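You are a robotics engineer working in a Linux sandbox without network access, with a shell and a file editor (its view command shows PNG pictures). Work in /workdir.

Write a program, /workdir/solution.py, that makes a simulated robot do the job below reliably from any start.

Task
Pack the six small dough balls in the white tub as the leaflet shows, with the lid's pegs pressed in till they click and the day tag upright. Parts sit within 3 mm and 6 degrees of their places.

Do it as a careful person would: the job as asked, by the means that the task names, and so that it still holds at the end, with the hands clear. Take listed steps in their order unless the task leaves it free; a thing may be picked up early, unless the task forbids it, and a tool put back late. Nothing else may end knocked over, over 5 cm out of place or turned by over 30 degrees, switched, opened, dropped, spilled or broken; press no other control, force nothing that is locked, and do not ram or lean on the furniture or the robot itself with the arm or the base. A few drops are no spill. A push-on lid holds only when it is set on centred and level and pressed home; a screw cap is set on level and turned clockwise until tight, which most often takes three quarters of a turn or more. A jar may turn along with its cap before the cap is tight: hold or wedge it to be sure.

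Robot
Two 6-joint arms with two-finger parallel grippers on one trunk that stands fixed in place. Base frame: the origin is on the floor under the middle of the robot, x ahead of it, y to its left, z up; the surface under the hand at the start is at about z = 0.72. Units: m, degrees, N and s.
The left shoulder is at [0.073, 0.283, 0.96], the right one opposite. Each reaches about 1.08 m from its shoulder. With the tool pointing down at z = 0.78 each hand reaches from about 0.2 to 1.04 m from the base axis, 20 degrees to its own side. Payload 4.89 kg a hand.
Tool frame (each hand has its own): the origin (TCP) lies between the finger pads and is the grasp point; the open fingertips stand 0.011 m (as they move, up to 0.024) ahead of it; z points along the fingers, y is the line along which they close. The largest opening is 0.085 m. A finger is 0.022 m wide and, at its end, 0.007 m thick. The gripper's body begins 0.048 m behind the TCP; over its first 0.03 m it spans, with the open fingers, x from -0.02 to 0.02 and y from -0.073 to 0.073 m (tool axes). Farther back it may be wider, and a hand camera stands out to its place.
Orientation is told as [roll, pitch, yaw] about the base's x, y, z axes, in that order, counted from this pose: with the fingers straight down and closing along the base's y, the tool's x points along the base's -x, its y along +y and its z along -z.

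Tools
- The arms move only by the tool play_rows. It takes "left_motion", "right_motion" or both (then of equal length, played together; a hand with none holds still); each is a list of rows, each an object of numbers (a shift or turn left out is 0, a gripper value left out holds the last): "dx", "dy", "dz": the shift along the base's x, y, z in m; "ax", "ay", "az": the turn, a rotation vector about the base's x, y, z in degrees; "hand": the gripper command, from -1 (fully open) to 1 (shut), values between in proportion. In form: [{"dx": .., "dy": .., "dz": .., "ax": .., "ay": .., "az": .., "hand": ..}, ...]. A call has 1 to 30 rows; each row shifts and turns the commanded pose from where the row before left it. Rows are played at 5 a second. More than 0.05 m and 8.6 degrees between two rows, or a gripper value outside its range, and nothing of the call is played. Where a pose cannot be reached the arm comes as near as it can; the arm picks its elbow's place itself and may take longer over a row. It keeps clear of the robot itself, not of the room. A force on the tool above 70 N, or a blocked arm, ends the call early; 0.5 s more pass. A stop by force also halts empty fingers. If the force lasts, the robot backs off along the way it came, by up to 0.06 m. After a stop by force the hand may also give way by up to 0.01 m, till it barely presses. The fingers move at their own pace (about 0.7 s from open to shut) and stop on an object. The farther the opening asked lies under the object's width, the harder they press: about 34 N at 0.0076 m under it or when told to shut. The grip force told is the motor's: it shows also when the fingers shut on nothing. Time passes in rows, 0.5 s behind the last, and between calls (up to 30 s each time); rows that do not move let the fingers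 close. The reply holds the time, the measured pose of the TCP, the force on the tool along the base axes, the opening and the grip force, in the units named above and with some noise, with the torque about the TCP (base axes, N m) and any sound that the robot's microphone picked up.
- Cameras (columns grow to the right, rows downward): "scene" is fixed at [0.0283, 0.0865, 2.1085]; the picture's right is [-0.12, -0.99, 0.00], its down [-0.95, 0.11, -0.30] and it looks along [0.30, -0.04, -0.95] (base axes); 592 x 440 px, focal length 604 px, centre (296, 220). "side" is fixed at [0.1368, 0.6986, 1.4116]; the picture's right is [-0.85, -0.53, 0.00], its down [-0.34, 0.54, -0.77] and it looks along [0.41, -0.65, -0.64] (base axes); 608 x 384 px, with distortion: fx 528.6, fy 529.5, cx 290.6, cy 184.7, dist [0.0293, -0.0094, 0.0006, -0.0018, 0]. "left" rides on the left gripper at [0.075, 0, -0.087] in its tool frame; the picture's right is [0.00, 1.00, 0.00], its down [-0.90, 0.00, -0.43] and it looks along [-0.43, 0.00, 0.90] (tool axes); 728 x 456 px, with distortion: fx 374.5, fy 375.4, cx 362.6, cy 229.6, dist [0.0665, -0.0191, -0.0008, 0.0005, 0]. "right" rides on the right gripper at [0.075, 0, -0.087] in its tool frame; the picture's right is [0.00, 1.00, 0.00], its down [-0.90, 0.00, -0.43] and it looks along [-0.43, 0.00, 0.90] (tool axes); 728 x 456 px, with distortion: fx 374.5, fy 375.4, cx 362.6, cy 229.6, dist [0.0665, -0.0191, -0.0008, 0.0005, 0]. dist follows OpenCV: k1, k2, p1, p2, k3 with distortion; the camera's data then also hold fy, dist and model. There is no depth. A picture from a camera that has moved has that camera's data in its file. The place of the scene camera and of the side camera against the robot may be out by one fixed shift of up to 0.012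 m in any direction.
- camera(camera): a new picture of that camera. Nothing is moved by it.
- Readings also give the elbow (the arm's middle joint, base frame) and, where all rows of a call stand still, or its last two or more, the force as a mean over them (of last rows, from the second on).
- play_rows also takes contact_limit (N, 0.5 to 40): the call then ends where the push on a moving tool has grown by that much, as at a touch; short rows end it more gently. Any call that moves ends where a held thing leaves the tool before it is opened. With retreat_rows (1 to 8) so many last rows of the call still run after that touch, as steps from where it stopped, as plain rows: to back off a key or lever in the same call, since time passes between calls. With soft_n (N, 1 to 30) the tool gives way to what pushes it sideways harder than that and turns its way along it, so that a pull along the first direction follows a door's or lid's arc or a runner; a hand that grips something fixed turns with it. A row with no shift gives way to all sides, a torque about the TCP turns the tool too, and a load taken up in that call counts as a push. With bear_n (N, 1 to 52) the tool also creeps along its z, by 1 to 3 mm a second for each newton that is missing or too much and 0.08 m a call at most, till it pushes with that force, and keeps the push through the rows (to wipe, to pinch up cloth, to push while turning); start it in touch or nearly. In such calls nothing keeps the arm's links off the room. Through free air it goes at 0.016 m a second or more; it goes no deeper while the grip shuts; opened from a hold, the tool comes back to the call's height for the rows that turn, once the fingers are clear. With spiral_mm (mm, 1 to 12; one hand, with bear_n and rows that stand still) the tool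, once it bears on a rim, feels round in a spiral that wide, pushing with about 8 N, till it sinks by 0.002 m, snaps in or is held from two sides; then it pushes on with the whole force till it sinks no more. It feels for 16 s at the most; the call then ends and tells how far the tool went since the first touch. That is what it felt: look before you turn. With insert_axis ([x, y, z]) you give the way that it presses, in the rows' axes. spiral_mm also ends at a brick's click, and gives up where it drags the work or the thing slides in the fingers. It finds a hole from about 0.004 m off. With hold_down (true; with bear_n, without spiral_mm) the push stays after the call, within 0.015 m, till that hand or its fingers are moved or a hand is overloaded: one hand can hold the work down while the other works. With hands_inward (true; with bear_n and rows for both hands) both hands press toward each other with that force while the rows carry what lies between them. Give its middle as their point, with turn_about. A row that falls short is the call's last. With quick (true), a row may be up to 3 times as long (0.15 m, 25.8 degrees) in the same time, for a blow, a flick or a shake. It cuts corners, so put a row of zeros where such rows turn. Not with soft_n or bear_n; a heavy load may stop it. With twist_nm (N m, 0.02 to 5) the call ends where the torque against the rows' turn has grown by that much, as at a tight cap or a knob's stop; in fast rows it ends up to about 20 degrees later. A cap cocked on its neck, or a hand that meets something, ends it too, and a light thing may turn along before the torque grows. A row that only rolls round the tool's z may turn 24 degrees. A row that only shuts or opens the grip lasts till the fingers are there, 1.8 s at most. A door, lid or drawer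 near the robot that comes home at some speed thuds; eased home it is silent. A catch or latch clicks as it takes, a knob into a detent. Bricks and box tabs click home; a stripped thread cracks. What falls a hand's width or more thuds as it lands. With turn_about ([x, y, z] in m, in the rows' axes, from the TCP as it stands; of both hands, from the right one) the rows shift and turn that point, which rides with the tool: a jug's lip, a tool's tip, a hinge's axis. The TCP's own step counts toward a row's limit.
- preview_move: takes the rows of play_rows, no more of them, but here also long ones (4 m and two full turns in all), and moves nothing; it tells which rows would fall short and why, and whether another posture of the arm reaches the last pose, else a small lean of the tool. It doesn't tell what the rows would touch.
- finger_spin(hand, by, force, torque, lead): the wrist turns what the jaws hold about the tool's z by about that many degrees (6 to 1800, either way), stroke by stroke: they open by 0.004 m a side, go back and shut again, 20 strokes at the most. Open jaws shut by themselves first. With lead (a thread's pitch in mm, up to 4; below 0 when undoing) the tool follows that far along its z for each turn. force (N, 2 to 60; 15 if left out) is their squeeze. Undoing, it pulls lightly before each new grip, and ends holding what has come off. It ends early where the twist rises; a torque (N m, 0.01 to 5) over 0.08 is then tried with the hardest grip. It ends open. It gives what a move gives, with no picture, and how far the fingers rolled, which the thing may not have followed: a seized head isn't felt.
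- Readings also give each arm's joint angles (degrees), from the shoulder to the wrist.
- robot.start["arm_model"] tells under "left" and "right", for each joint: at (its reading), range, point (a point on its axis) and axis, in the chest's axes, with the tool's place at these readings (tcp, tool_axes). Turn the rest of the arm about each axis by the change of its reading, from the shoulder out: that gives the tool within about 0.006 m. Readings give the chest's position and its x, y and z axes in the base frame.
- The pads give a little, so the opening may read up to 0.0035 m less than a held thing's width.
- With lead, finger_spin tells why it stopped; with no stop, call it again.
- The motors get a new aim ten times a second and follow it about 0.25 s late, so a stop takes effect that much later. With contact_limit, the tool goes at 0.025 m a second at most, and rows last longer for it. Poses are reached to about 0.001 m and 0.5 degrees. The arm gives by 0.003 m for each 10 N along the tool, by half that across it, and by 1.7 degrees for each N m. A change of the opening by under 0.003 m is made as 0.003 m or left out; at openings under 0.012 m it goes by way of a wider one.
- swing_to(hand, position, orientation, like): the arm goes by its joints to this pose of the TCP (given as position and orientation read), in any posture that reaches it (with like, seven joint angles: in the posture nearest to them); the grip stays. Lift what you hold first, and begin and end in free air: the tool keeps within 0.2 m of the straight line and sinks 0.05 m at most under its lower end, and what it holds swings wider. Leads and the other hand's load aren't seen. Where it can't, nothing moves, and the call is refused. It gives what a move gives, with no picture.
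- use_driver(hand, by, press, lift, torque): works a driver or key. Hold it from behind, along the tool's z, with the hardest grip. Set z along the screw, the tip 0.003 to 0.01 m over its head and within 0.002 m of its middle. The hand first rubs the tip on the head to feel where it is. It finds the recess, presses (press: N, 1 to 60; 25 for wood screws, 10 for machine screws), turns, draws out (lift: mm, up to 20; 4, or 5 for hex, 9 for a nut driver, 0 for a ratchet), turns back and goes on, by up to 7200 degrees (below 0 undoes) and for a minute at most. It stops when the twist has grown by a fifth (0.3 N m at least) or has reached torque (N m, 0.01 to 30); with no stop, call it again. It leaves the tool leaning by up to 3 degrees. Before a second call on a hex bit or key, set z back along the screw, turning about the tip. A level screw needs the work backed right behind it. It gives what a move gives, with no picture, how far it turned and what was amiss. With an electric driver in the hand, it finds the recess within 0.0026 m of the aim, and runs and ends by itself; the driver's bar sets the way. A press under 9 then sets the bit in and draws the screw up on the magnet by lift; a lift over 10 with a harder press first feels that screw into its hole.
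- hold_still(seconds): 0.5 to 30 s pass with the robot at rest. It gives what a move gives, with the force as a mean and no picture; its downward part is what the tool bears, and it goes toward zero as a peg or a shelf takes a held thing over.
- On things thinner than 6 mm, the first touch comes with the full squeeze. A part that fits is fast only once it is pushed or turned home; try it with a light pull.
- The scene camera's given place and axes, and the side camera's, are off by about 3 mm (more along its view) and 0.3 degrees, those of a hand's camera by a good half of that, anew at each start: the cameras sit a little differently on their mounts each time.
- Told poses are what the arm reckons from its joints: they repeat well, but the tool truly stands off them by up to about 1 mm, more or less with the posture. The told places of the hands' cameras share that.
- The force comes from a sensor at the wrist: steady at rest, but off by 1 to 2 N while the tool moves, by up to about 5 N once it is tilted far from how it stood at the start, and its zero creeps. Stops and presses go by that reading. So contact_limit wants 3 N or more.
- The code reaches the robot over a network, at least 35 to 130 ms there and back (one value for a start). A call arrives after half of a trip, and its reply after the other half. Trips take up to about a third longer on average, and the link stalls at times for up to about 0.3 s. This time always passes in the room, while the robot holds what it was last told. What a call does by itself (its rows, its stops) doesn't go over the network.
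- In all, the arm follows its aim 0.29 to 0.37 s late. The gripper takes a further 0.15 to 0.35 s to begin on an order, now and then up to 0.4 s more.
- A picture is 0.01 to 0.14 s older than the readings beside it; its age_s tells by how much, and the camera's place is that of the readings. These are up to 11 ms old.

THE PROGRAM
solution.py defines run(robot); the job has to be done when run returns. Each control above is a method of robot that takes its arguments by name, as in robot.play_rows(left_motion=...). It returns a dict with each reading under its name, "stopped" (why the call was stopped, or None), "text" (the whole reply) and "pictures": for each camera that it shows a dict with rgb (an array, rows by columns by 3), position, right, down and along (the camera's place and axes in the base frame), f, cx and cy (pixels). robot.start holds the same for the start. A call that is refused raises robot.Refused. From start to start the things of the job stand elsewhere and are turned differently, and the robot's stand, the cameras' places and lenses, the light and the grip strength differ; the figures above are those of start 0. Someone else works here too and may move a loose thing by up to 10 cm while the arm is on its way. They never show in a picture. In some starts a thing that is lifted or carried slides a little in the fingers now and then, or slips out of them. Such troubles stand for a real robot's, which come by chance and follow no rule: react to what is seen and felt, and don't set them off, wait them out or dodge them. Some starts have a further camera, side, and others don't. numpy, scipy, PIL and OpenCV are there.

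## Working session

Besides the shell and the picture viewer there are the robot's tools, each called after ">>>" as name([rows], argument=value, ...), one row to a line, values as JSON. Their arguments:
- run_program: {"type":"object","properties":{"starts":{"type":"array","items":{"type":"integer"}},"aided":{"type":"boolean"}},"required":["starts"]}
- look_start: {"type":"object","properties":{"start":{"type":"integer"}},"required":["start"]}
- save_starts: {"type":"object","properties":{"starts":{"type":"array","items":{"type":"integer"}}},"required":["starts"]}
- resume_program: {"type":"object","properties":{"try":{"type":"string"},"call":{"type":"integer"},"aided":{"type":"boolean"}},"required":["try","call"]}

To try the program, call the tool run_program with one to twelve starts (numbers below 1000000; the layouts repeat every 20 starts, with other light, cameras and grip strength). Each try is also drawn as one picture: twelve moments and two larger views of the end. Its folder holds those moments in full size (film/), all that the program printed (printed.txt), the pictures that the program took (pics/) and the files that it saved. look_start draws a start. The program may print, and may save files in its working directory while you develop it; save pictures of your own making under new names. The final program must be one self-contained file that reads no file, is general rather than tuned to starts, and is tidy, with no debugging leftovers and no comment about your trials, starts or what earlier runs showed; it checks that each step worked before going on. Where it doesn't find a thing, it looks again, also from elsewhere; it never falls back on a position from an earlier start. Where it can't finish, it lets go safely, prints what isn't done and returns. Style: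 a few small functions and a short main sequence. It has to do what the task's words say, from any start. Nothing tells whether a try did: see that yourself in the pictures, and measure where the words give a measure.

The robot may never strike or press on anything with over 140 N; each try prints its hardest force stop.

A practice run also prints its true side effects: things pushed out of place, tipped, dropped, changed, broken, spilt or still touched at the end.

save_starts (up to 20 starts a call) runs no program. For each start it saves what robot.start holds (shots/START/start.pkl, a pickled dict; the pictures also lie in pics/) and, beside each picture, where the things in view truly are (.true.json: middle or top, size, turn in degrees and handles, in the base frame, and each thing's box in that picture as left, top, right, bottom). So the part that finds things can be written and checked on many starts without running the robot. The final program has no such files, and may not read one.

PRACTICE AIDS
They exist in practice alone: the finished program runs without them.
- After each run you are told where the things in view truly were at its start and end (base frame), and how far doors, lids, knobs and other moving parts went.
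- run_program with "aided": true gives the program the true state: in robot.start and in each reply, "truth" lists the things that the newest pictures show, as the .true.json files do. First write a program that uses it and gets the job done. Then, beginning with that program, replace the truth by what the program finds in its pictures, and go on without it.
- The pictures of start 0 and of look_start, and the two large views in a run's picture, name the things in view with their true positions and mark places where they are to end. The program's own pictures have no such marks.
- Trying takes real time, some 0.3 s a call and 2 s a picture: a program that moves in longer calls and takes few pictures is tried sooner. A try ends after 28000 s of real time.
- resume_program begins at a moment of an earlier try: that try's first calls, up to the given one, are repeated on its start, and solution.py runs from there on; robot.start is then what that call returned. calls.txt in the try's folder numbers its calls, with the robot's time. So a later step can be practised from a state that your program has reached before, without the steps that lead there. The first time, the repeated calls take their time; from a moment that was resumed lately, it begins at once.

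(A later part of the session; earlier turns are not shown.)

>>> run_program(starts=[310,311,312,313,314,315,316,317,318,319])

```text
start 310: the program ran to its end; ended at 1005 s after 604 calls; force stops 0; side effects: none; picture: runs/050_start310/film.png
truly, at the start (base frame, m): white dough tub middle [0.45, 0.014, 0.746], turned -90.0 degrees; long divider middle [0.321, 0.037, 0.743], turned -81.0 degrees; short divider middle [0.285, 0.031, 0.743], turned -81.0 degrees; short divider middle [0.25, 0.025, 0.743], turned -81.0 degrees; small dough ball middle [0.36, 0.368, 0.741], turned 72.0 degrees; small dough ball middle [0.335, 0.292, 0.741], turned 122.0 degrees; small dough ball middle [0.436, 0.343, 0.741], turned 172.0 degrees; small dough ball middle [0.411, 0.267, 0.741], turned -138.0 degrees; small dough ball middle [0.512, 0.319, 0.741], turned -88.0 degrees; small dough ball middle [0.487, 0.243, 0.741], turned -38.0 degrees; blue tub lid middle [0.44, -0.223, 0.736], turned 0.0 degrees; yellow day tag middle [0.237, -0.236, 0.748], turned -87.0 degrees; red locking peg middle [0.233, -0.139, 0.741], turned 93.0 degrees; red locking peg middle [0.235, -0.182, 0.741], turned 93.0 degrees; oiled steel tray middle [0.424, 0.305, 0.724], turned -108.0 degrees; leaflet middle [0.739, 0.011, 0.841], turned -94.0 degrees
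truly, at the end (base frame, m): white dough tub middle [0.449, 0.013, 0.746], turned -90.0 degrees; long divider middle [0.458, 0.013, 0.741], turned -90.0 degrees; short divider middle [0.458, -0.023, 0.741], turned 180.0 degrees; short divider middle [0.458, 0.049, 0.741], turned 180.0 degrees; small dough ball middle [0.494, 0.013, 0.741], turned 11.0 degrees; small dough ball middle [0.495, -0.06, 0.741], turned 77.0 degrees; small dough ball middle [0.421, 0.013, 0.741], turned 114.0 degrees; small dough ball middle [0.42, -0.059, 0.741], turned 177.0 degrees; small dough ball middle [0.495, 0.085, 0.741], turned -133.0 degrees; small dough ball middle [0.421, 0.085, 0.741], turned -84.0 degrees; blue tub lid middle [0.458, 0.013, 0.781], turned 90.0 degrees; yellow day tag middle [0.369, 0.013, 0.753], turned -90.0 degrees; red locking peg middle [0.459, 0.137, 0.775], turned 138.0 degrees; red locking peg middle [0.457, -0.111, 0.775], turned 63.0 degrees; brown takeaway box back wall middle [0.49, -0.588, 0.721], turned to -0.0 degrees (shut 90.0, open 0.0); brown takeaway box left back ear middle [0.367, -0.589, 0.721], turned to 0.0 degrees (shut 90.0, open 0.0)
truly, parts that move: brown takeaway box back wall turns from 90 (shut) to 0 (open) degrees: -0 at the start, -0 to -0 on the way, -0 at the end; brown takeaway box left back ear turns from 90 (shut) to 0 (open) degrees: 0 at the start, 0 to 0 on the way, 0 at the end; brown takeaway box lid flap turns from 90 (shut) to 0 (open) degrees: 0 at the start, 0 to 0 on the way, 0 at the end; brown takeaway box lid turns from 90 (shut) to 0 (open) degrees: 0 at the start, 0 to 0 on the way, 0 at the end; brown takeaway box left lid wing turns from 90 (shut) to 0 (open) degrees: 0 at the start, 0 to 0 on the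 way, 0 at the end
dough ball: it is not between the fingers; looking again
The tub is packed.

start 311: the program ran to its end; ended at 888 s after 538 calls; force stops 0; side effects: none; picture: runs/050_start311/film.png
truly, at the start (base frame, m): white dough tub middle [0.751, -0.048, 0.746], turned -87.0 degrees; long divider middle [0.618, -0.111, 0.743], turned -95.0 degrees; short divider middle [0.583, -0.108, 0.743], turned -95.0 degrees; short divider middle [0.547, -0.105, 0.743], turned -95.0 degrees; small dough ball middle [0.638, 0.252, 0.741], turned 89.0 degrees; small dough ball middle [0.637, 0.172, 0.741], turned 139.0 degrees; small dough ball middle [0.718, 0.251, 0.741], turned -171.0 degrees; small dough ball middle [0.717, 0.171, 0.741], turned -121.0 degrees; small dough ball middle [0.798, 0.25, 0.741], turned -71.0 degrees; small dough ball middle [0.797, 0.17, 0.741], turned -21.0 degrees; blue tub lid middle [0.741, -0.342, 0.736], turned 2.0 degrees; yellow day tag middle [0.537, -0.368, 0.748], turned -106.0 degrees; red locking peg middle [0.564, -0.274, 0.741], turned 74.0 degrees; red locking peg middle [0.552, -0.316, 0.741], turned 74.0 degrees; oiled steel tray middle [0.718, 0.211, 0.724], turned -91.0 degrees; divider rack middle [0.583, -0.108, 0.729], turned -95.0 degrees
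truly, at the end (base frame, m): white dough tub middle [0.75, -0.048, 0.746], turned -87.0 degrees; long divider middle [0.759, -0.048, 0.741], turned -87.0 degrees; short divider middle [0.761, -0.084, 0.741], turned -177.0 degrees; short divider middle [0.757, -0.012, 0.741], turned -177.0 degrees; small dough ball middle [0.726, -0.122, 0.741], turned 48.0 degrees; small dough ball middle [0.8, -0.118, 0.741], turned 113.0 degrees; small dough ball middle [0.723, -0.05, 0.741], turned 148.0 degrees; small dough ball middle [0.796, -0.045, 0.741], turned -147.0 degrees; small dough ball middle [0.717, 0.022, 0.741], turned -113.0 degrees; small dough ball middle [0.792, 0.027, 0.741], turned -48.0 degrees; blue tub lid middle [0.76, -0.047, 0.781], turned 93.0 degrees; yellow day tag middle [0.671, -0.053, 0.753], turned -87.0 degrees; red locking peg middle [0.752, 0.076, 0.775], turned 62.0 degrees; red locking peg middle [0.766, -0.172, 0.775], turned 77.0 degrees; brown takeaway box left lid wing middle [0.678, -0.582, 0.721], turned to 0.0 degrees (shut 90.0, open 0.0); brown takeaway box left back ear middle [0.667, -0.689, 0.721], turned to 0.0 degrees (shut 90.0, open 0.0)
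truly, parts that move: brown takeaway box left lid wing turns from 90 (shut) to 0 (open) degrees: 0 at the start, 0 to 0 on the way, 0 at the end; brown takeaway box left back ear turns from 90 (shut) to 0 (open) degrees: 0 at the start, 0 to 0 on the way, 0 at the end; brown takeaway box lid flap turns from 90 (shut) to 0 (open) degrees: 0 at the start, 0 to 0 on the way, 0 at the end; brown takeaway box lid turns from 90 (shut) to 0 (open) degrees: 0 at the start, 0 to 0 on the way, 0 at the end
The tub is packed.

start 312: the program ran to its end; ended at 978 s after 618 calls; force stops 0; side effects: none; picture: runs/050_start312/film.png
truly, at the start (base frame, m): white dough tub middle [0.484, -0.004, 0.746], turned -94.0 degrees; long divider middle [0.355, -0.01, 0.743], turned -91.0 degrees; short divider middle [0.319, -0.009, 0.743], turned -91.0 degrees; short divider middle [0.283, -0.009, 0.743], turned -91.0 degrees; small dough ball middle [0.335, 0.311, 0.741], turned 106.0 degrees; small dough ball middle [0.357, 0.234, 0.741], turned 156.0 degrees; small dough ball middle [0.412, 0.332, 0.741], turned -154.0 degrees; small dough ball middle [0.434, 0.255, 0.741], turned -104.0 degrees; small dough ball middle [0.489, 0.354, 0.741], turned -54.0 degrees; small dough ball middle [0.511, 0.277, 0.741], turned -4.0 degrees; blue tub lid middle [0.445, -0.24, 0.736], turned 0.0 degrees; yellow day tag middle [0.26, -0.267, 0.748], turned -77.0 degrees; red locking peg middle [0.239, -0.173, 0.741], turned 103.0 degrees; red locking peg middle [0.248, -0.215, 0.741], turned 103.0 degrees; rice dough plug middle [0.575, 0.645, 0.737], turned 90.0 degrees; oiled steel tray middle [0.423, 0.294, 0.724], turned -74.0 degrees
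truly, at the end (base frame, m): white dough tub middle [0.482, -0.002, 0.746], turned -91.0 degrees; long divider middle [0.492, -0.002, 0.741], turned -91.0 degrees; short divider middle [0.491, -0.039, 0.741], turned 179.0 degrees; short divider middle [0.492, 0.034, 0.741], turned 179.0 degrees; small dough ball middle [0.455, -0.002, 0.741], turned 59.0 degrees; small dough ball middle [0.527, -0.076, 0.741], turned 123.0 degrees; small dough ball middle [0.529, -0.003, 0.741], turned -125.0 degrees; small dough ball middle [0.531, 0.069, 0.741], turned -152.0 degrees; small dough ball middle [0.453, -0.071, 0.741], turned -116.0 degrees; small dough ball middle [0.456, 0.072, 0.741], turned -51.0 degrees; blue tub lid middle [0.491, -0.003, 0.781], turned 89.0 degrees; yellow day tag middle [0.404, 0.0, 0.753], turned -91.0 degrees; red locking peg middle [0.494, 0.122, 0.775], turned 168.0 degrees; red locking peg middle [0.489, -0.126, 0.775], turned 58.0 degrees; brown takeaway box back wall middle [0.49, -0.588, 0.721], turned to -0.0 degrees (shut 90.0, open 0.0); brown takeaway box left back ear middle [0.367, -0.589, 0.721], turned to 0.0 degrees (shut 90.0, open 0.0)
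truly, parts that move: brown takeaway box back wall turns from 90 (shut) to 0 (open) degrees: -0 at the start, -0 to -0 on the way, -0 at the end; brown takeaway box left back ear turns from 90 (shut) to 0 (open) degrees: 0 at the start, 0 to 0 on the way, 0 at the end; brown takeaway box lid flap turns from 90 (shut) to 0 (open) degrees: 0 at the start, 0 to 0 on the way, 0 at the end; brown takeaway box lid turns from 90 (shut) to 0 (open) degrees: 0 at the start, 0 to 0 on the way, 0 at the end; brown takeaway box left lid wing turns from 90 (shut) to 0 (open) degrees: 0 at the start, 0 to 0 on the way, 0 at the end
dough ball: it is not where it was; looking again
The tub is packed.

start 313: the program ran to its end; ended at 930 s after 574 calls; force stops 0; side effects: db ball3 broken; picture: runs/050_start313/film.png
truly, at the start (base frame, m): white dough tub middle [0.471, -0.096, 0.746], turned -94.0 degrees; long divider middle [0.319, -0.072, 0.743], turned -77.0 degrees; short divider middle [0.284, -0.08, 0.743], turned -77.0 degrees; short divider middle [0.249, -0.088, 0.743], turned -77.0 degrees; small dough ball middle [0.348, 0.225, 0.741], turned 82.0 degrees; small dough ball middle [0.336, 0.146, 0.741], turned 132.0 degrees; small dough ball middle [0.427, 0.214, 0.741], turned -178.0 degrees; small dough ball middle [0.416, 0.135, 0.741], turned -128.0 degrees; small dough ball middle [0.506, 0.202, 0.741], turned -78.0 degrees; small dough ball middle [0.495, 0.123, 0.741], turned -28.0 degrees; blue tub lid middle [0.441, -0.341, 0.736], turned -2.0 degrees; yellow day tag middle [0.262, -0.35, 0.748], turned -87.0 degrees; red locking peg middle [0.257, -0.253, 0.741], turned 93.0 degrees; red locking peg middle [0.26,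 -0.296, 0.741], turned 93.0 degrees; leaflet middle [0.728, -0.147, 0.841], turned -90.0 degrees; oiled steel tray middle [0.421, 0.174, 0.724], turned -98.0 degrees
truly, at the end (base frame, m): white dough tub middle [0.471, -0.097, 0.746], turned -94.0 degrees; long divider middle [0.48, -0.098, 0.741], turned -94.0 degrees; short divider middle [0.478, -0.134, 0.741], turned 176.0 degrees; short divider middle [0.483, -0.062, 0.741], turned 176.0 degrees; small dough ball middle [0.449, -0.023, 0.741], turned 49.0 degrees; small dough ball middle [0.513, -0.172, 0.741], turned 113.0 degrees; small dough ball middle [0.523, -0.029, 0.741], turned 147.0 degrees; small dough ball middle [0.438, -0.166, 0.741], turned -149.0 degrees; small dough ball middle [0.518, -0.099, 0.741], turned -112.0 degrees; small dough ball middle [0.443, -0.095, 0.741], turned -63.0 degrees; blue tub lid middle [0.48, -0.098, 0.781], turned 86.0 degrees; yellow day tag middle [0.392, -0.091, 0.753], turned -94.0 degrees; red locking peg middle [0.489, 0.026, 0.775], turned 74.0 degrees; red locking peg middle [0.471, -0.221, 0.775], turned 89.0 degrees; brown takeaway box left lid wing middle [0.378, -0.582, 0.721], turned to 0.0 degrees (shut 90.0, open 0.0); brown takeaway box lid middle [0.49, -0.585, 0.721], turned to 0.0 degrees (shut 90.0, open 0.0)
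truly, parts that move: brown takeaway box left lid wing turns from 90 (shut) to 0 (open) degrees: 0 at the start, 0 to 0 on the way, 0 at the end; brown takeaway box lid turns from 90 (shut) to 0 (open) degrees: 0 at the start, 0 to 0 on the way, 0 at the end; brown takeaway box lid flap turns from 90 (shut) to 0 (open) degrees: 0 at the start, 0 to 0 on the way, 0 at the end
The tub is packed.

start 314: the program ran to its end; ended at 1050 s after 629 calls; force stops 0; side effects: none; picture: runs/050_start314/film.png
truly, at the start (base frame, m): white dough tub middle [0.534, 0.003, 0.746], turned -92.0 degrees; long divider middle [0.404, -0.014, 0.743], turned -95.0 degrees; short divider middle [0.368, -0.011, 0.743], turned -95.0 degrees; short divider middle [0.332, -0.007, 0.743], turned -95.0 degrees; small dough ball middle [0.404, 0.316, 0.741], turned 83.0 degrees; small dough ball middle [0.395, 0.237, 0.741], turned 133.0 degrees; small dough ball middle [0.484, 0.306, 0.741], turned -177.0 degrees; small dough ball middle [0.474, 0.227, 0.741], turned -127.0 degrees; small dough ball middle [0.563, 0.297, 0.741], turned -77.0 degrees; small dough ball middle [0.553, 0.217, 0.741], turned -27.0 degrees; blue tub lid middle [0.535, -0.236, 0.736], turned 1.0 degrees; yellow day tag middle [0.291, -0.276, 0.748], turned -119.0 degrees; red locking peg middle [0.339, -0.191, 0.741], turned 61.0 degrees; red locking peg middle [0.318, -0.229, 0.741], turned 61.0 degrees; oiled steel tray middle [0.479, 0.267, 0.724], turned -97.0 degrees; divider rack middle [0.368, -0.011, 0.729], turned -95.0 degrees
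truly, at the end (base frame, m): white dough tub middle [0.531, 0.001, 0.746], turned -92.0 degrees; long divider middle [0.541, 0.001, 0.741], turned -92.0 degrees; short divider middle [0.539, -0.036, 0.741], turned 178.0 degrees; short divider middle [0.541, 0.036, 0.741], turned 178.0 degrees; small dough ball middle [0.577, 0.0, 0.741], turned 36.0 degrees; small dough ball middle [0.501, -0.07, 0.741], turned 101.0 degrees; small dough ball middle [0.575, -0.073, 0.741], turned 136.0 degrees; small dough ball middle [0.503, 0.003, 0.741], turned -159.0 degrees; small dough ball middle [0.506, 0.074, 0.741], turned -124.0 degrees; small dough ball middle [0.579, 0.072, 0.741], turned -59.0 degrees; blue tub lid middle [0.541, 0.001, 0.781], turned 88.0 degrees; yellow day tag middle [0.452, 0.003, 0.753], turned 88.0 degrees; red locking peg middle [0.545, 0.124, 0.775], turned 45.0 degrees; red locking peg middle [0.536, -0.123, 0.775], turned 44.0 degrees; brown takeaway box left back ear middle [0.417, -0.589, 0.721], turned to 0.0 degrees (shut 90.0, open 0.0); brown takeaway box left side middle [0.417, -0.697, 0.721], turned to 0.0 degrees (shut 90.0, open 0.0)
truly, parts that move: brown takeaway box back wall turns from 90 (shut) to 0 (open) degrees: -0 at the start, -0 to -0 on the way, -0 at the end; brown takeaway box left lid wing turns from 90 (shut) to 0 (open) degrees: 0 at the start, 0 to 0 on the way, 0 at the end; brown takeaway box lid flap turns from 90 (shut) to 0 (open) degrees: 0 at the start, 0 to 0 on the way, 0 at the end; brown takeaway box lid turns from 90 (shut) to 0 (open) degrees: 0 at the start, 0 to 0 on the way, 0 at the end; brown takeaway box left back ear turns from 90 (shut) to 0 (open) degrees: 0 at the start, 0 to 0 on the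 way, 0 at the end; brown takeaway box left side turns from 90 (shut) to 0 (open) degrees: 0 at the start, 0 to 0 on the way, 0 at the end
long divider: the tub is not where it was; looking again
The tub is packed.

start 315: the program ran to its end; ended at 859 s after 554 calls; force stops 0; side effects: none; picture: runs/050_start315/film.png
truly, at the start (base frame, m): white dough tub middle [0.521, 0.04, 0.746], turned -91.0 degrees; long divider middle [0.39, 0.051, 0.743], turned -98.0 degrees; short divider middle [0.354, 0.056, 0.743], turned -98.0 degrees; short divider middle [0.318, 0.061, 0.743], turned -98.0 degrees; small dough ball middle [0.37, 0.355, 0.741], turned 93.0 degrees; small dough ball middle [0.375, 0.275, 0.741], turned 143.0 degrees; small dough ball middle [0.45, 0.36, 0.741], turned -167.0 degrees; small dough ball middle [0.455, 0.28, 0.741], turned -117.0 degrees; small dough ball middle [0.53, 0.365, 0.741], turned -67.0 degrees; small dough ball middle [0.534, 0.285, 0.741], turned -17.0 degrees; blue tub lid middle [0.481, -0.205, 0.736], turned -6.0 degrees; yellow day tag middle [0.279, -0.259, 0.748], turned -98.0 degrees; red locking peg middle [0.292, -0.162, 0.741], turned 82.0 degrees; red locking peg middle [0.286, -0.205, 0.741], turned 82.0 degrees; oiled steel tray middle [0.452, 0.32, 0.724], turned -87.0 degrees; rice dough plug middle [0.625, 0.645, 0.737], turned 90.0 degrees
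truly, at the end (base frame, m): white dough tub middle [0.518, 0.039, 0.746], turned -91.0 degrees; long divider middle [0.527, 0.039, 0.741], turned -91.0 degrees; short divider middle [0.526, 0.003, 0.741], turned 179.0 degrees; short divider middle [0.528, 0.075, 0.741], turned 179.0 degrees; small dough ball middle [0.491, 0.112, 0.741], turned 32.0 degrees; small dough ball middle [0.564, -0.034, 0.741], turned 97.0 degrees; small dough ball middle [0.565, 0.111, 0.741], turned 133.0 degrees; small dough ball middle [0.565, 0.038, 0.741], turned -162.0 degrees; small dough ball middle [0.49, 0.04, 0.741], turned -126.0 degrees; small dough ball middle [0.49, -0.032, 0.741], turned -62.0 degrees; blue tub lid middle [0.527, 0.039, 0.781], turned 89.0 degrees; yellow day tag middle [0.439, 0.041, 0.753], turned -90.0 degrees; red locking peg middle [0.529, 0.163, 0.775], turned 141.0 degrees; red locking peg middle [0.525, -0.085, 0.775], turned 67.0 degrees; brown takeaway box left back ear middle [0.417, -0.589, 0.721], turned to 0.0 degrees (shut 90.0, open 0.0); brown takeaway box left side middle [0.417, -0.697, 0.721], turned to 0.0 degrees (shut 90.0, open 0.0)
truly, parts that move: brown takeaway box left back ear turns from 90 (shut) to 0 (open) degrees: 0 at the start, 0 to 0 on the way, 0 at the end; brown takeaway box back wall turns from 90 (shut) to 0 (open) degrees: -0 at the start, -0 to -0 on the way, -0 at the end; brown takeaway box lid flap turns from 90 (shut) to 0 (open) degrees: 0 at the start, 0 to 0 on the way, 0 at the end; brown takeaway box left lid wing turns from 90 (shut) to 0 (open) degrees: 0 at the start, 0 to 0 on the way, 0 at the end; brown takeaway box left side turns from 90 (shut) to 0 (open) degrees: 0 at the start, 0 to 0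 on the way, 0 at the end
The tub is packed.

start 316: the program ran to its end; ended at 919 s after 551 calls; force stops 0; side effects: none; picture: runs/050_start316/film.png
truly, at the start (base frame, m): white dough tub middle [0.593, 0.001, 0.746], turned -92.0 degrees; long divider middle [0.456, 0.002, 0.743], turned -89.0 degrees; short divider middle [0.42, 0.001, 0.743], turned -89.0 degrees; short divider middle [0.384, 0.0, 0.743], turned -89.0 degrees; small dough ball middle [0.469, 0.288, 0.741], turned 97.0 degrees; small dough ball middle [0.478, 0.208, 0.741], turned 147.0 degrees; small dough ball middle [0.548, 0.297, 0.741], turned -163.0 degrees; small dough ball middle [0.557, 0.218, 0.741], turned -113.0 degrees; small dough ball middle [0.628, 0.306, 0.741], turned -63.0 degrees; small dough ball middle [0.637, 0.227, 0.741], turned -13.0 degrees; blue tub lid middle [0.612, -0.243, 0.736], turned 4.0 degrees; yellow day tag middle [0.402, -0.265, 0.748], turned -106.0 degrees; red locking peg middle [0.429, -0.171, 0.741], turned 74.0 degrees; red locking peg middle [0.417, -0.213, 0.741], turned 74.0 degrees; peg holder middle [0.414, -0.224, 0.729], turned -106.0 degrees; oiled steel tray middle [0.553, 0.257, 0.724], turned -83.0 degrees
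truly, at the end (base frame, m): white dough tub middle [0.59, -0.001, 0.746], turned -91.0 degrees; long divider middle [0.6, -0.001, 0.741], turned -91.0 degrees; short divider middle [0.599, -0.037, 0.741], turned 179.0 degrees; short divider middle [0.6, 0.035, 0.741], turned 178.0 degrees; small dough ball middle [0.639, 0.07, 0.741], turned 51.0 degrees; small dough ball middle [0.636, -0.074, 0.741], turned 119.0 degrees; small dough ball middle [0.562, 0.001, 0.741], turned 149.0 degrees; small dough ball middle [0.636, -0.003, 0.741], turned -145.0 degrees; small dough ball middle [0.564, 0.072, 0.741], turned -110.0 degrees; small dough ball middle [0.56, -0.072, 0.741], turned -61.0 degrees; blue tub lid middle [0.599, 0.0, 0.781], turned 89.0 degrees; yellow day tag middle [0.511, 0.002, 0.753], turned -92.0 degrees; red locking peg middle [0.603, 0.123, 0.775], turned 59.0 degrees; red locking peg middle [0.596, -0.125, 0.775], turned 58.0 degrees; brown takeaway box left back ear middle [0.517, -0.589, 0.721], turned to 0.0 degrees (shut 90.0, open 0.0); brown takeaway box left side middle [0.517, -0.697, 0.721], turned to 0.0 degrees (shut 90.0, open 0.0)
truly, parts that move: brown takeaway box left back ear turns from 90 (shut) to 0 (open) degrees: 0 at the start, 0 to 0 on the way, 0 at the end; brown takeaway box left side turns from 90 (shut) to 0 (open) degrees: 0 at the start, 0 to 0 on the way, 0 at the end; brown takeaway box lid flap turns from 90 (shut) to 0 (open) degrees: 0 at the start, 0 to 0 on the way, 0 at the end; brown takeaway box lid turns from 90 (shut) to 0 (open) degrees: 0 at the start, 0 to 0 on the way, 0 at the end; brown takeaway box left lid wing turns from 90 (shut) to 0 (open) degrees: 0 at the start, 0 to 0 on the way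, 0 at the end
The tub is packed.

start 317: the program ran to its end; ended at 987 s after 629 calls; force stops 0; side effects: none; picture: runs/050_start317/film.png
truly, at the start (base frame, m): white dough tub middle [0.534, 0.04, 0.746], turned -89.0 degrees; long divider middle [0.373, 0.041, 0.743], turned -82.0 degrees; short divider middle [0.338, 0.036, 0.743], turned -82.0 degrees; short divider middle [0.302, 0.03, 0.743], turned -82.0 degrees; small dough ball middle [0.352, 0.421, 0.741], turned 66.0 degrees; small dough ball middle [0.32, 0.348, 0.741], turned 116.0 degrees; small dough ball middle [0.426, 0.389, 0.741], turned 166.0 degrees; small dough ball middle [0.394, 0.316, 0.741], turned -144.0 degrees; small dough ball middle [0.499, 0.357, 0.741], turned -94.0 degrees; small dough ball middle [0.467, 0.284, 0.741], turned -44.0 degrees; blue tub lid middle [0.495, -0.19, 0.736], turned 0.0 degrees; yellow day tag middle [0.307, -0.219, 0.748], turned -81.0 degrees; red locking peg middle [0.292, -0.123, 0.741], turned 99.0 degrees; red locking peg middle [0.298, -0.166, 0.741], turned 99.0 degrees; oiled steel tray middle [0.41, 0.353, 0.724], turned -114.0 degrees; rice dough plug middle [0.625, 0.695, 0.737], turned 90.0 degrees
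truly, at the end (base frame, m): white dough tub middle [0.531, 0.039, 0.746], turned -89.0 degrees; long divider middle [0.541, 0.04, 0.741], turned -89.0 degrees; short divider middle [0.541, 0.003, 0.741], turned -179.0 degrees; short divider middle [0.54, 0.075, 0.741], turned -180.0 degrees; small dough ball middle [0.576, 0.112, 0.741], turned -8.0 degrees; small dough ball middle [0.577, 0.04, 0.741], turned 58.0 degrees; small dough ball middle [0.504, 0.039, 0.741], turned 107.0 degrees; small dough ball middle [0.504, -0.033, 0.741], turned 84.0 degrees; small dough ball middle [0.503, 0.111, 0.741], turned -152.0 degrees; small dough ball middle [0.579, -0.032, 0.741], turned -89.0 degrees; blue tub lid middle [0.54, 0.04, 0.781], turned 90.0 degrees; yellow day tag middle [0.452, 0.039, 0.753], turned -90.0 degrees; red locking peg middle [0.539, 0.163, 0.775], turned 69.0 degrees; red locking peg middle [0.542, -0.085, 0.775], turned 68.0 degrees; brown takeaway box left side middle [0.417, -0.647, 0.721], turned to 0.0 degrees (shut 90.0, open 0.0); brown takeaway box left back ear middle [0.417, -0.539, 0.721], turned to 0.0 degrees (shut 90.0, open 0.0)
truly, parts that move: brown takeaway box left side turns from 90 (shut) to 0 (open) degrees: 0 at the start, 0 to 0 on the way, 0 at the end; brown takeaway box left back ear turns from 90 (shut) to 0 (open) degrees: 0 at the start, 0 to 0 on the way, 0 at the end; brown takeaway box lid flap turns from 90 (shut) to 0 (open) degrees: 0 at the start, 0 to 0 on the way, 0 at the end; brown takeaway box lid turns from 90 (shut) to 0 (open) degrees: 0 at the start, 0 to 0 on the way, 0 at the end; brown takeaway box left lid wing turns from 90 (shut) to 0 (open) degrees: 0 at the start, 0 to 0 on the way,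 0 at the end
dough ball: it is not where it was; looking again
The tub is packed.

start 318: the program ran to its end; ended at 863 s after 531 calls; force stops 0; side effects: none; picture: runs/050_start318/film.png
truly, at the start (base frame, m): white dough tub middle [0.666, -0.089, 0.746], turned -90.0 degrees; long divider middle [0.516, -0.128, 0.743], turned -95.0 degrees; short divider middle [0.48, -0.125, 0.743], turned -95.0 degrees; short divider middle [0.444, -0.122, 0.743], turned -95.0 degrees; small dough ball middle [0.568, 0.274, 0.741], turned 62.0 degrees; small dough ball middle [0.53, 0.204, 0.741], turned 112.0 degrees; small dough ball middle [0.638, 0.236, 0.741], turned 162.0 degrees; small dough ball middle [0.6, 0.166, 0.741], turned -148.0 degrees; small dough ball middle [0.709, 0.198, 0.741], turned -98.0 degrees; small dough ball middle [0.671, 0.128, 0.741], turned -48.0 degrees; blue tub lid middle [0.669, -0.34, 0.736], turned 5.0 degrees; yellow day tag middle [0.448, -0.357, 0.748], turned -90.0 degrees; red locking peg middle [0.447, -0.26, 0.741], turned 90.0 degrees; red locking peg middle [0.448, -0.303, 0.741], turned 90.0 degrees; oiled steel tray middle [0.619, 0.201, 0.724], turned -118.0 degrees; brown takeaway box lid flap middle [0.69, -0.487, 0.721], turned to 0.0 degrees (shut 90.0, open 0.0)
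truly, at the end (base frame, m): white dough tub middle [0.665, -0.089, 0.746], turned -90.0 degrees; long divider middle [0.675, -0.089, 0.741], turned -90.0 degrees; short divider middle [0.674, -0.125, 0.741], turned 0.0 degrees; short divider middle [0.675, -0.053, 0.741], turned 0.0 degrees; small dough ball middle [0.638, -0.016, 0.741], turned 16.0 degrees; small dough ball middle [0.711, -0.089, 0.741], turned 81.0 degrees; small dough ball middle [0.636, -0.089, 0.741], turned 117.0 degrees; small dough ball middle [0.71, -0.161, 0.741], turned -179.0 degrees; small dough ball middle [0.712, -0.017, 0.741], turned -128.0 degrees; small dough ball middle [0.636, -0.16, 0.741], turned -79.0 degrees; blue tub lid middle [0.674, -0.089, 0.781], turned 90.0 degrees; yellow day tag middle [0.586, -0.089, 0.753], turned -91.0 degrees; red locking peg middle [0.673, -0.213, 0.775], turned 90.0 degrees; red locking peg middle [0.675, 0.035, 0.775], turned 91.0 degrees; brown takeaway box left lid wing middle [0.578, -0.582, 0.721], turned to 0.0 degrees (shut 90.0, open 0.0); brown takeaway box left back ear middle [0.567, -0.689, 0.721], turned to 0.0 degrees (shut 90.0, open 0.0)
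truly, parts that move: brown takeaway box lid flap turns from 90 (shut) to 0 (open) degrees: 0 at the start, 0 to 0 on the way, 0 at the end; brown takeaway box left lid wing turns from 90 (shut) to 0 (open) degrees: 0 at the start, 0 to 0 on the way, 0 at the end; brown takeaway box left back ear turns from 90 (shut) to 0 (open) degrees: 0 at the start, 0 to 0 on the way, 0 at the end; brown takeaway box lid turns from 90 (shut) to 0 (open) degrees: 0 at the start, 0 to 0 on the way, 0 at the end
The tub is packed.

start 319: the program ran to its end; ended at 1026 s after 639 calls; force stops 0; side effects: none; picture: runs/050_start319/film.png
truly, at the start (base frame, m): white dough tub middle [0.64, 0.056, 0.746], turned -93.0 degrees; long divider middle [0.467, 0.026, 0.743], turned -75.0 degrees; short divider middle [0.432, 0.017, 0.743], turned -75.0 degrees; short divider middle [0.398, 0.008, 0.743], turned -75.0 degrees; small dough ball middle [0.444, 0.354, 0.741], turned 89.0 degrees; small dough ball middle [0.442, 0.274, 0.741], turned 139.0 degrees; small dough ball middle [0.524, 0.353, 0.741], turned -171.0 degrees; small dough ball middle [0.522, 0.273, 0.741], turned -121.0 degrees; small dough ball middle [0.604, 0.351, 0.741], turned -71.0 degrees; small dough ball middle [0.602, 0.271, 0.741], turned -21.0 degrees; blue tub lid middle [0.593, -0.18, 0.736], turned 2.0 degrees; yellow day tag middle [0.411, -0.219, 0.748], turned -95.0 degrees; red locking peg middle [0.419, -0.122, 0.741], turned 85.0 degrees; red locking peg middle [0.415, -0.165, 0.741], turned 85.0 degrees; peg holder middle [0.414, -0.177, 0.729], turned -95.0 degrees; brown takeaway box lid flap middle [0.64, -0.337, 0.721], turned to 0.0 degrees (shut 90.0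, open 0.0)
truly, at the end (base frame, m): white dough tub middle [0.638, 0.054, 0.746], turned -94.0 degrees; long divider middle [0.647, 0.053, 0.741], turned -94.0 degrees; short divider middle [0.645, 0.017, 0.741], turned 176.0 degrees; short divider middle [0.65, 0.089, 0.741], turned 176.0 degrees; small dough ball middle [0.68, -0.021, 0.741], turned 26.0 degrees; small dough ball middle [0.606, -0.016, 0.741], turned 89.0 degrees; small dough ball middle [0.683, 0.051, 0.741], turned 125.0 degrees; small dough ball middle [0.61, 0.055, 0.741], turned -170.0 degrees; small dough ball middle [0.688, 0.122, 0.741], turned -119.0 degrees; small dough ball middle [0.613, 0.127, 0.741], turned -67.0 degrees; blue tub lid middle [0.647, 0.053, 0.781], turned 86.0 degrees; yellow day tag middle [0.559, 0.059, 0.753], turned -93.0 degrees; red locking peg middle [0.639, -0.071, 0.775], turned 52.0 degrees; red locking peg middle [0.656, 0.177, 0.775], turned 66.0 degrees; brown takeaway box left side middle [0.517, -0.647, 0.721], turned to 0.0 degrees (shut 90.0, open 0.0); brown takeaway box left back ear middle [0.517, -0.539, 0.721], turned to 0.0 degrees (shut 90.0, open 0.0)
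truly, parts that move: brown takeaway box lid flap turns from 90 (shut) to 0 (open) degrees: 0 at the start, 0 to 0 on the way, 0 at the end; brown takeaway box left side turns from 90 (shut) to 0 (open) degrees: 0 at the start, 0 to 0 on the way, 0 at the end; brown takeaway box left back ear turns from 90 (shut) to 0 (open) degrees: 0 at the start, 0 to 0 on the way, 0 at the end; brown takeaway box lid turns from 90 (shut) to 0 (open) degrees: 0 at the start, 0 to 0 on the way, 0 at the end; brown takeaway box left lid wing turns from 90 (shut) to 0 (open) degrees: 0 at the start, 0 to 0 on the way, 0 at the end
dough ball: it is not between the fingers; looking again
dough ball: it is not between the fingers; looking again
The tub is packed.
```

```bash
cd /workdir && ls runs/050_start313 && cat runs/050_start313/printed.txt && wc -l runs/050_start313/calls.txt && sed -n 130,420p runs/050_start313/calls.txt | cut -c1-200 | head -60; ls runs/050_start313/pics | wc -l; cat build.sh; ls src; wc -l src/*
```

```text
calls.txt
film
film.png
pics
printed.txt
solution.py
The tub is packed.
574 runs/050_start313/calls.txt
130 224.3 s camera
131 227.2 s play_rows
132 228.2 s hold_still
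133 229.8 s play_rows
134 233.2 s play_rows
135 235.2 s play_rows
136 236.8 s play_rows
137 237.9 s hold_still
138 239.6 s play_rows
139 243.6 s play_rows
140 243.7 s camera
141 244.9 s play_rows
142 246.0 s hold_still
143 247.4 s play_rows
144 253.9 s play_rows
145 255.4 s play_rows
146 257.4 s play_rows
147 257.5 s preview_move
148 259.5 s play_rows
149 259.6 s camera
150 261.6 s play_rows
151 261.7 s camera
152 263.8 s play_rows
153 267.6 s play_rows
154 267.7 s preview_move
155 271.4 s play_rows
156 273.7 s play_rows
157 273.8 s camera
158 275.8 s play_rows
159 275.9 s camera
160 276.5 s preview_move
161 276.6 s preview_move
162 279.2 s play_rows
163 281.5 s play_rows
164 281.6 s camera
165 284.9 s play_rows
166 285.0 s camera
167 286.8 s play_rows
168 287.9 s hold_still
169 289.5 s play_rows
170 293.2 s play_rows
171 295.3 s play_rows
172 296.6 s play_rows
173 298.2 s hold_still
174 299.8 s play_rows
175 300.9 s hold_still
176 302.7 s play_rows
177 305.9 s play_rows
178 306.0 s camera
179 307.2 s play_rows
180 308.3 s hold_still
181 309.6 s play_rows
182 316.4 s play_rows
183 317.8 s play_rows
184 319.6 s play_rows
185 321.6 s play_rows
186 321.7 s preview_move
187 324.7 s play_rows
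188 326.6 s play_rows
189 326.7 s camera
254
#!/bin/bash
cd /workdir
if [ "$1" = final ]; then cat src/[1-4]*.py | grep -v '#D$' > solution.py; else cat src/[1-5]*.py > solution.py; fi
python -m pyflakes solution.py 2>/dev/null || python -c "import ast;ast.parse(open('solution.py').read())"
wc -l solution.py
1_shapes.py
2_vision.py
3_arm.py
4_job.py
5_debug.py
  188 src/1_shapes.py
  323 src/2_vision.py
  146 src/3_arm.py
  868 src/4_job.py
   99 src/5_debug.py
 1624 total
```

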